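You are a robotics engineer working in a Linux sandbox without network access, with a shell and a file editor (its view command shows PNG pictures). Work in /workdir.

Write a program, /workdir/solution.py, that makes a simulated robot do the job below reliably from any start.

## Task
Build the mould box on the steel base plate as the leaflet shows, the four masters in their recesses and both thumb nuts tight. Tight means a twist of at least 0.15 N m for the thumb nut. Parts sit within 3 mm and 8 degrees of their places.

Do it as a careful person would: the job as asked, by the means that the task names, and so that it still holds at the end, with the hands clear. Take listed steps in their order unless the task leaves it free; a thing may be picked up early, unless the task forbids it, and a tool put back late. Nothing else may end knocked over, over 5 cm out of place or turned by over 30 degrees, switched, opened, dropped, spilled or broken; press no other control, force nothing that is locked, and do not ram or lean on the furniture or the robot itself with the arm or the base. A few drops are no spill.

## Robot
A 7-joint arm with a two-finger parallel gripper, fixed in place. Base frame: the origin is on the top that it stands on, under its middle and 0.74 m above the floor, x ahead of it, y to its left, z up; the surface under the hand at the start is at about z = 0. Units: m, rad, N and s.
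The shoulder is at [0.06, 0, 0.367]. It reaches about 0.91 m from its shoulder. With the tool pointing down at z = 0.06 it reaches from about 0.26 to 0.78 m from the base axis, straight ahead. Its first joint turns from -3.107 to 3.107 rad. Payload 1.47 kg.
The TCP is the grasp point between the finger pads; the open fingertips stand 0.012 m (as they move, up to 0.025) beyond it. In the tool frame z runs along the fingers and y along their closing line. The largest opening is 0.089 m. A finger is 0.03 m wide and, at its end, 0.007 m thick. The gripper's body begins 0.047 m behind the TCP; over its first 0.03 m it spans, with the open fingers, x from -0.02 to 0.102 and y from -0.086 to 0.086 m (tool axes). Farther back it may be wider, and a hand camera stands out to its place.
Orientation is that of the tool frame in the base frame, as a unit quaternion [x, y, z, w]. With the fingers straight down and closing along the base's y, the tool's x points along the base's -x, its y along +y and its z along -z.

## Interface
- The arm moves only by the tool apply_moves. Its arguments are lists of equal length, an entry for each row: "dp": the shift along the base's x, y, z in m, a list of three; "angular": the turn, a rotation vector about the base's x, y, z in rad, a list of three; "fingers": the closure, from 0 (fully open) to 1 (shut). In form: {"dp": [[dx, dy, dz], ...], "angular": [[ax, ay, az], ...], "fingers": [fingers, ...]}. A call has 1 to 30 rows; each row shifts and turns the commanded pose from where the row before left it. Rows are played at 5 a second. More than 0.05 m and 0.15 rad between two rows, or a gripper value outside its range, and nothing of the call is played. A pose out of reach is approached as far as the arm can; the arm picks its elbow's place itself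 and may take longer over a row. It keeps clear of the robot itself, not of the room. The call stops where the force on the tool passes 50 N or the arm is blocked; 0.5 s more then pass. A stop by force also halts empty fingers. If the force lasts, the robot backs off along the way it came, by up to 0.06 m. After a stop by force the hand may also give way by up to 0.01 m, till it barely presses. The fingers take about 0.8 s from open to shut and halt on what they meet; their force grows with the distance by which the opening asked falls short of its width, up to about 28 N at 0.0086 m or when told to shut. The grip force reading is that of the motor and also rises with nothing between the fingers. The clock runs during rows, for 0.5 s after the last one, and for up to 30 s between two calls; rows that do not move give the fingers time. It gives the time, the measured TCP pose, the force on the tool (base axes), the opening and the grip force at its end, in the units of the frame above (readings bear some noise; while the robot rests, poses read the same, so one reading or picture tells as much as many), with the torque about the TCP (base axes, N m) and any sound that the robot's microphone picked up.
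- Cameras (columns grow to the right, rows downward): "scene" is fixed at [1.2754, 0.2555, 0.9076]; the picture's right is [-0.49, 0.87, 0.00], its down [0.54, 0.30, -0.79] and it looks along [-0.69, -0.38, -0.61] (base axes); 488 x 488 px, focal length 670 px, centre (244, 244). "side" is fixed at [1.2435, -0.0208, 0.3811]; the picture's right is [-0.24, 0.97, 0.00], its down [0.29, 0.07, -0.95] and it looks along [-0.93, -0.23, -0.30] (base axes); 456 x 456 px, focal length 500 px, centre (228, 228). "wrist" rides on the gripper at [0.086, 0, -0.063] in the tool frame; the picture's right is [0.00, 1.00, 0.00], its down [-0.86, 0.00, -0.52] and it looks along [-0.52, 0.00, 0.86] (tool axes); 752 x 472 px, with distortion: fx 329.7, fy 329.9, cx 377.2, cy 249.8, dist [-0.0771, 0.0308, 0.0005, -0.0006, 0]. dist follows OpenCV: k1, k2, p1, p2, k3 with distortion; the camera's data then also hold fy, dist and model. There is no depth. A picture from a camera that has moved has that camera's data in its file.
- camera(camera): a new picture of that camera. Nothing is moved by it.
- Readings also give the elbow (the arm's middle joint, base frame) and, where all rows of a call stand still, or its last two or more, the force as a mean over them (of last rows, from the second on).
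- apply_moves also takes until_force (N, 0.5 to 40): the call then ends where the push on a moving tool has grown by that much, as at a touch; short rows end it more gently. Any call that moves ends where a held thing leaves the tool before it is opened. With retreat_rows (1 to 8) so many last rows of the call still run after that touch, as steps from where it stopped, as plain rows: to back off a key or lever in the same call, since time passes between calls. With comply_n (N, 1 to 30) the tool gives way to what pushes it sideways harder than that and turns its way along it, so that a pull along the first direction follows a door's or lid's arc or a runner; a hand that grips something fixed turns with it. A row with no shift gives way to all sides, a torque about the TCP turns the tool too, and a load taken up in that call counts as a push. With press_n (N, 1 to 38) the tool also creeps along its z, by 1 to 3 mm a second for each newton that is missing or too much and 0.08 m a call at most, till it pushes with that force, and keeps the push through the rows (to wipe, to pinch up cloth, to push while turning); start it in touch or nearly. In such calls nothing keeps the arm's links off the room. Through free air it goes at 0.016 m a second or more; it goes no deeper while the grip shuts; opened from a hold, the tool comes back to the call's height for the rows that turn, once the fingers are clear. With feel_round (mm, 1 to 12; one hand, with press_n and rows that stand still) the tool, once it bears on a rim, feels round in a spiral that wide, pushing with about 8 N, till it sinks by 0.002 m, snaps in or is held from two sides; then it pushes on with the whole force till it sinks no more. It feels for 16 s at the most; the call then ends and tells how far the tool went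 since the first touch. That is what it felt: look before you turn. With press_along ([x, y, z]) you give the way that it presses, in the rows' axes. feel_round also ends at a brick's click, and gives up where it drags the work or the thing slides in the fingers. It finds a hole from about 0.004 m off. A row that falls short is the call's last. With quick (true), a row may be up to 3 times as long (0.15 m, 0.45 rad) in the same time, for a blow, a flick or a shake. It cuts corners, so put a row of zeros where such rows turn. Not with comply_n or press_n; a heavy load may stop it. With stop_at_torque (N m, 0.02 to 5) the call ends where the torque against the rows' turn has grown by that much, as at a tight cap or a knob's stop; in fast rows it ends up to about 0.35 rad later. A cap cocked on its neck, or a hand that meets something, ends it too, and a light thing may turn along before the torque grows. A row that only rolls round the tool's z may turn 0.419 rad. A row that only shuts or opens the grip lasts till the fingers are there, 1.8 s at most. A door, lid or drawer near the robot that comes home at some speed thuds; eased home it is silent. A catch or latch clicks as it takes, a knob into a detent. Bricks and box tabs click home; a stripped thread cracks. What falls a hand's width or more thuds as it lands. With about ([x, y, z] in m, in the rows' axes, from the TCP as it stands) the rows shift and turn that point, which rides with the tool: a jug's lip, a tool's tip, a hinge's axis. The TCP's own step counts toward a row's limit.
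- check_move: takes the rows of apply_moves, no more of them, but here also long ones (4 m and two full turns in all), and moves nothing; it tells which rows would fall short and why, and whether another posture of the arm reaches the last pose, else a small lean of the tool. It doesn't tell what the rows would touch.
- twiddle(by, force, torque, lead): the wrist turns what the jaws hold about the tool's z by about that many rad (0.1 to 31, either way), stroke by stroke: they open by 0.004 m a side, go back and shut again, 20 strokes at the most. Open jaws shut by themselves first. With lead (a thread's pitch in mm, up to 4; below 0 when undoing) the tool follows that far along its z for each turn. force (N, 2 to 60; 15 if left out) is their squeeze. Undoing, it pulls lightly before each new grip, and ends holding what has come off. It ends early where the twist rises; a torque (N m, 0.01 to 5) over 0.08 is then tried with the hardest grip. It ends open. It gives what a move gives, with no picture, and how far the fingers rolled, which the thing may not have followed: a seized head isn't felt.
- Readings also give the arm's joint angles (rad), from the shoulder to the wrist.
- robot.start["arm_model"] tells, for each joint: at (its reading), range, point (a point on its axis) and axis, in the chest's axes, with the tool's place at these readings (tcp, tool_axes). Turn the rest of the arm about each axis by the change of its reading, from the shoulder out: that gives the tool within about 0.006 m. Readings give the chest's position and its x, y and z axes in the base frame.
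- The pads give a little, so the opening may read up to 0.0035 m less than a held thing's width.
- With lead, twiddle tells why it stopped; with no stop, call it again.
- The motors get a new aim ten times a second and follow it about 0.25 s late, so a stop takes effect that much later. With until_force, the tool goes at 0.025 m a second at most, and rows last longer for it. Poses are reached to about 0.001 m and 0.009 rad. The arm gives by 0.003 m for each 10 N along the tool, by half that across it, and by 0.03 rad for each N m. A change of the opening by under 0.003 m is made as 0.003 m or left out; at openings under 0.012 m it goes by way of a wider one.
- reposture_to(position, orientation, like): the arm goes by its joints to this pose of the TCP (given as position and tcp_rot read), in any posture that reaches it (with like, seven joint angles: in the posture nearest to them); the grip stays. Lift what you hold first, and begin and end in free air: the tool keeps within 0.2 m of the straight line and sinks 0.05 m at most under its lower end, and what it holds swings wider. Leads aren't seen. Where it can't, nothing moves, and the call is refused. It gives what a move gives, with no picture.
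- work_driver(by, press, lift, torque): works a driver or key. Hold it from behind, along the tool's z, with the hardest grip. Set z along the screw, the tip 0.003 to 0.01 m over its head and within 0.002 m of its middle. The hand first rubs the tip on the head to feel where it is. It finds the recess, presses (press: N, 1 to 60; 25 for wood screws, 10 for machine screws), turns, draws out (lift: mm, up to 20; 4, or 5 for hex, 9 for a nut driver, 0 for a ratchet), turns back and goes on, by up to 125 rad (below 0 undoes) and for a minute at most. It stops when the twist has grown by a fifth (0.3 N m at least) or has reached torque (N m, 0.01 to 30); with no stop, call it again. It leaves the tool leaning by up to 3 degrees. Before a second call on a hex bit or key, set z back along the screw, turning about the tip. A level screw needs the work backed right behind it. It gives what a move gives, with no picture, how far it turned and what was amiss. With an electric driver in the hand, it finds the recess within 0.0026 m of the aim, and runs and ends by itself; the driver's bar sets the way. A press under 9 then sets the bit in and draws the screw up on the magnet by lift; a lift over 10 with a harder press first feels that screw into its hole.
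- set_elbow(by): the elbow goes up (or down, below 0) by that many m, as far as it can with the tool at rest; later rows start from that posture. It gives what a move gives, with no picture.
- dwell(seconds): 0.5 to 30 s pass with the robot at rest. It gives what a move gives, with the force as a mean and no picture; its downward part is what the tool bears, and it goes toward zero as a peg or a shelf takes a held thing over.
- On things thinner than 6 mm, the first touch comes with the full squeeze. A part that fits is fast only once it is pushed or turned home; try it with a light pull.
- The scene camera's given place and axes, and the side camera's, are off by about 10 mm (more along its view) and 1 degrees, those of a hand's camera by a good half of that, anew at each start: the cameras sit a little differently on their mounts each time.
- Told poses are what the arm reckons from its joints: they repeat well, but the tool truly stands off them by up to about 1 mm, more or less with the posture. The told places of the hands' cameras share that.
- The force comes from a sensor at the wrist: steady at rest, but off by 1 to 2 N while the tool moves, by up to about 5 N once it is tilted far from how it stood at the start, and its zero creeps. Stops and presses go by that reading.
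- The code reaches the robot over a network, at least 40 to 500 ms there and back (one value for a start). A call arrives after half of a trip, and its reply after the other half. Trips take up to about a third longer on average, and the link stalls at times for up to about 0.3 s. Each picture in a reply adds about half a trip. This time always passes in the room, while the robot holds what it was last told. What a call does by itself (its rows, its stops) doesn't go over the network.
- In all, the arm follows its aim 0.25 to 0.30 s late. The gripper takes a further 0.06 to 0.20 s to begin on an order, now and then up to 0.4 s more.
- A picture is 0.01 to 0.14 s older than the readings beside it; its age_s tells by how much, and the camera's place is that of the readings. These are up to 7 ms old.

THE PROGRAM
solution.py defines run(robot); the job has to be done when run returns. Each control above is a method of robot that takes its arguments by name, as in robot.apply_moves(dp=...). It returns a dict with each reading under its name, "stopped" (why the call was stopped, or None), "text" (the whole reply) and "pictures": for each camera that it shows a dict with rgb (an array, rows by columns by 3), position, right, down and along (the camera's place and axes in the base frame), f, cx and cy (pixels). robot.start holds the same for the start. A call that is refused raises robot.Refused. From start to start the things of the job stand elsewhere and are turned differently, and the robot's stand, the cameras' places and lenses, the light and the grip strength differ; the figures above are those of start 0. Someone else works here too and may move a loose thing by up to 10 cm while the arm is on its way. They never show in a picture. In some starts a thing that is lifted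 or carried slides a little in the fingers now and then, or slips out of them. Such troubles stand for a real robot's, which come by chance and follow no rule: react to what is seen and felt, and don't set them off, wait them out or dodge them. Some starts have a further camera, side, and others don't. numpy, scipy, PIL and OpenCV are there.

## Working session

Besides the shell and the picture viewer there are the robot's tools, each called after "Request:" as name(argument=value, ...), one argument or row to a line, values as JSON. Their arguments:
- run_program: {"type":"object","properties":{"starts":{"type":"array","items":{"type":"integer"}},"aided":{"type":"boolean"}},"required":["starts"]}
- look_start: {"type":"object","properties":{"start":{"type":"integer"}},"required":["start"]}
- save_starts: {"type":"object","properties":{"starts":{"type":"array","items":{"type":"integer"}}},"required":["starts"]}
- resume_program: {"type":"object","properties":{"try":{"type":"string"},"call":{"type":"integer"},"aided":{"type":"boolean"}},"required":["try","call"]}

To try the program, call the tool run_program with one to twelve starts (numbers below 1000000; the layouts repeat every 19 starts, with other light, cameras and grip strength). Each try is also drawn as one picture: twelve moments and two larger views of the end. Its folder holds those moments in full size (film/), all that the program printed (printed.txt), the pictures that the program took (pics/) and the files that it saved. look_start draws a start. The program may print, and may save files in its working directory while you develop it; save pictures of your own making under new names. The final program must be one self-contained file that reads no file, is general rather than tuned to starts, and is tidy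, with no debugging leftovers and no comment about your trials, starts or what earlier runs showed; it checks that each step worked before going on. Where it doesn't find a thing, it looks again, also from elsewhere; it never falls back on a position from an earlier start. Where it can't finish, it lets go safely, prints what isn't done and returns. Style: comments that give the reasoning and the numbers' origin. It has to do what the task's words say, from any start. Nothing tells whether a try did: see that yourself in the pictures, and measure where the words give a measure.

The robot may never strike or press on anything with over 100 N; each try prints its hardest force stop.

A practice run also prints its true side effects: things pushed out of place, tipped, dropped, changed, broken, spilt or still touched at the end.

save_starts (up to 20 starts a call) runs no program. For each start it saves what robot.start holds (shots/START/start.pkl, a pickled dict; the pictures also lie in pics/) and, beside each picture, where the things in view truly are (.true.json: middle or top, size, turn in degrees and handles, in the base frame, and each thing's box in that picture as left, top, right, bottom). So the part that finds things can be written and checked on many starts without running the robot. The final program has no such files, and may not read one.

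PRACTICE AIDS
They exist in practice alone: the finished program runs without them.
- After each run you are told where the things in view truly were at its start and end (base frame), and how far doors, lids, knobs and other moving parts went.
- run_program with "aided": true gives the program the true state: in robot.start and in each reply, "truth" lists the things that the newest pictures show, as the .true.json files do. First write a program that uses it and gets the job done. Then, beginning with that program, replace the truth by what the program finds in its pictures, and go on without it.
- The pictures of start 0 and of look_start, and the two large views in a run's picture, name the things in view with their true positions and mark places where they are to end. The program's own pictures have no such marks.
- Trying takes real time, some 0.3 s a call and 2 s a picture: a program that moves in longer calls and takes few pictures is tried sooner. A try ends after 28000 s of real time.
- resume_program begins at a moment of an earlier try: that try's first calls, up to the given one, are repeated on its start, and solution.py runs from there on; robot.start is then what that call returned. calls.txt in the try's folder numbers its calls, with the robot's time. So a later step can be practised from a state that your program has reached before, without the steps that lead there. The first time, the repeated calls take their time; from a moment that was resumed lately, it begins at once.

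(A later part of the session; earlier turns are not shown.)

View /tmp/m.png

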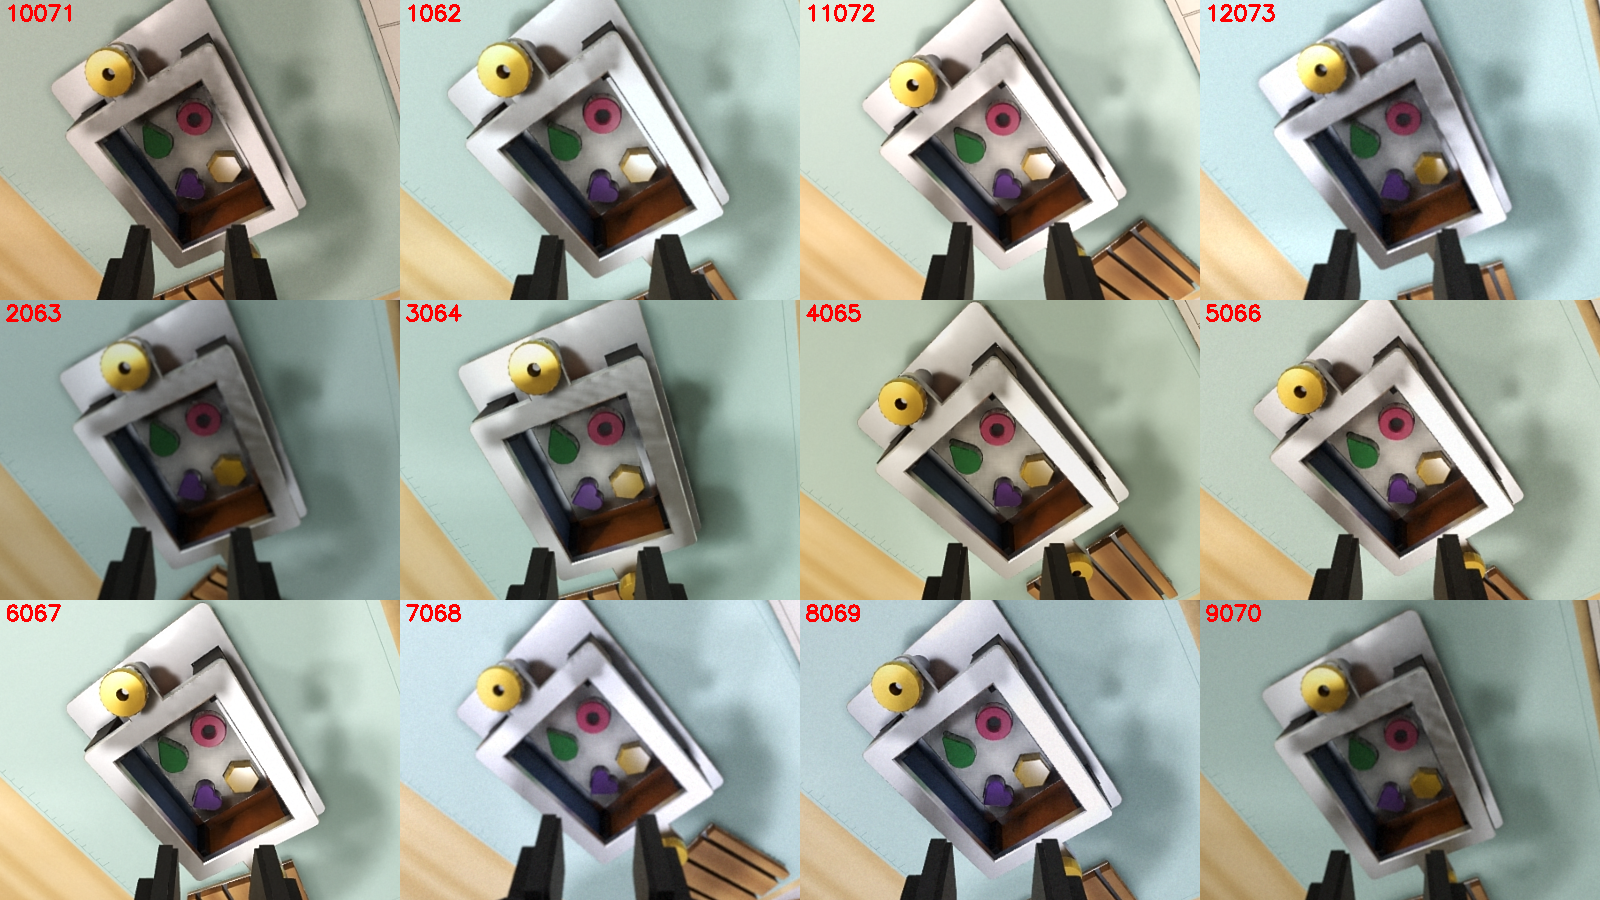

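```bash
cd /workdir && cmp solution.py final_v6.py && echo "identical to the tested build" && python3 -c "import ast;ast.parse(open('solution.py').read());print('parses')" && wc -l solution.py && python3 lint.py; grep -nE "DEBUG|open\(|np\.load|pickle|imread|imwrite|\btruth\b" solution.py | head
```

```text
identical to the tested build
parses
1835 solution.py
unused def run
```

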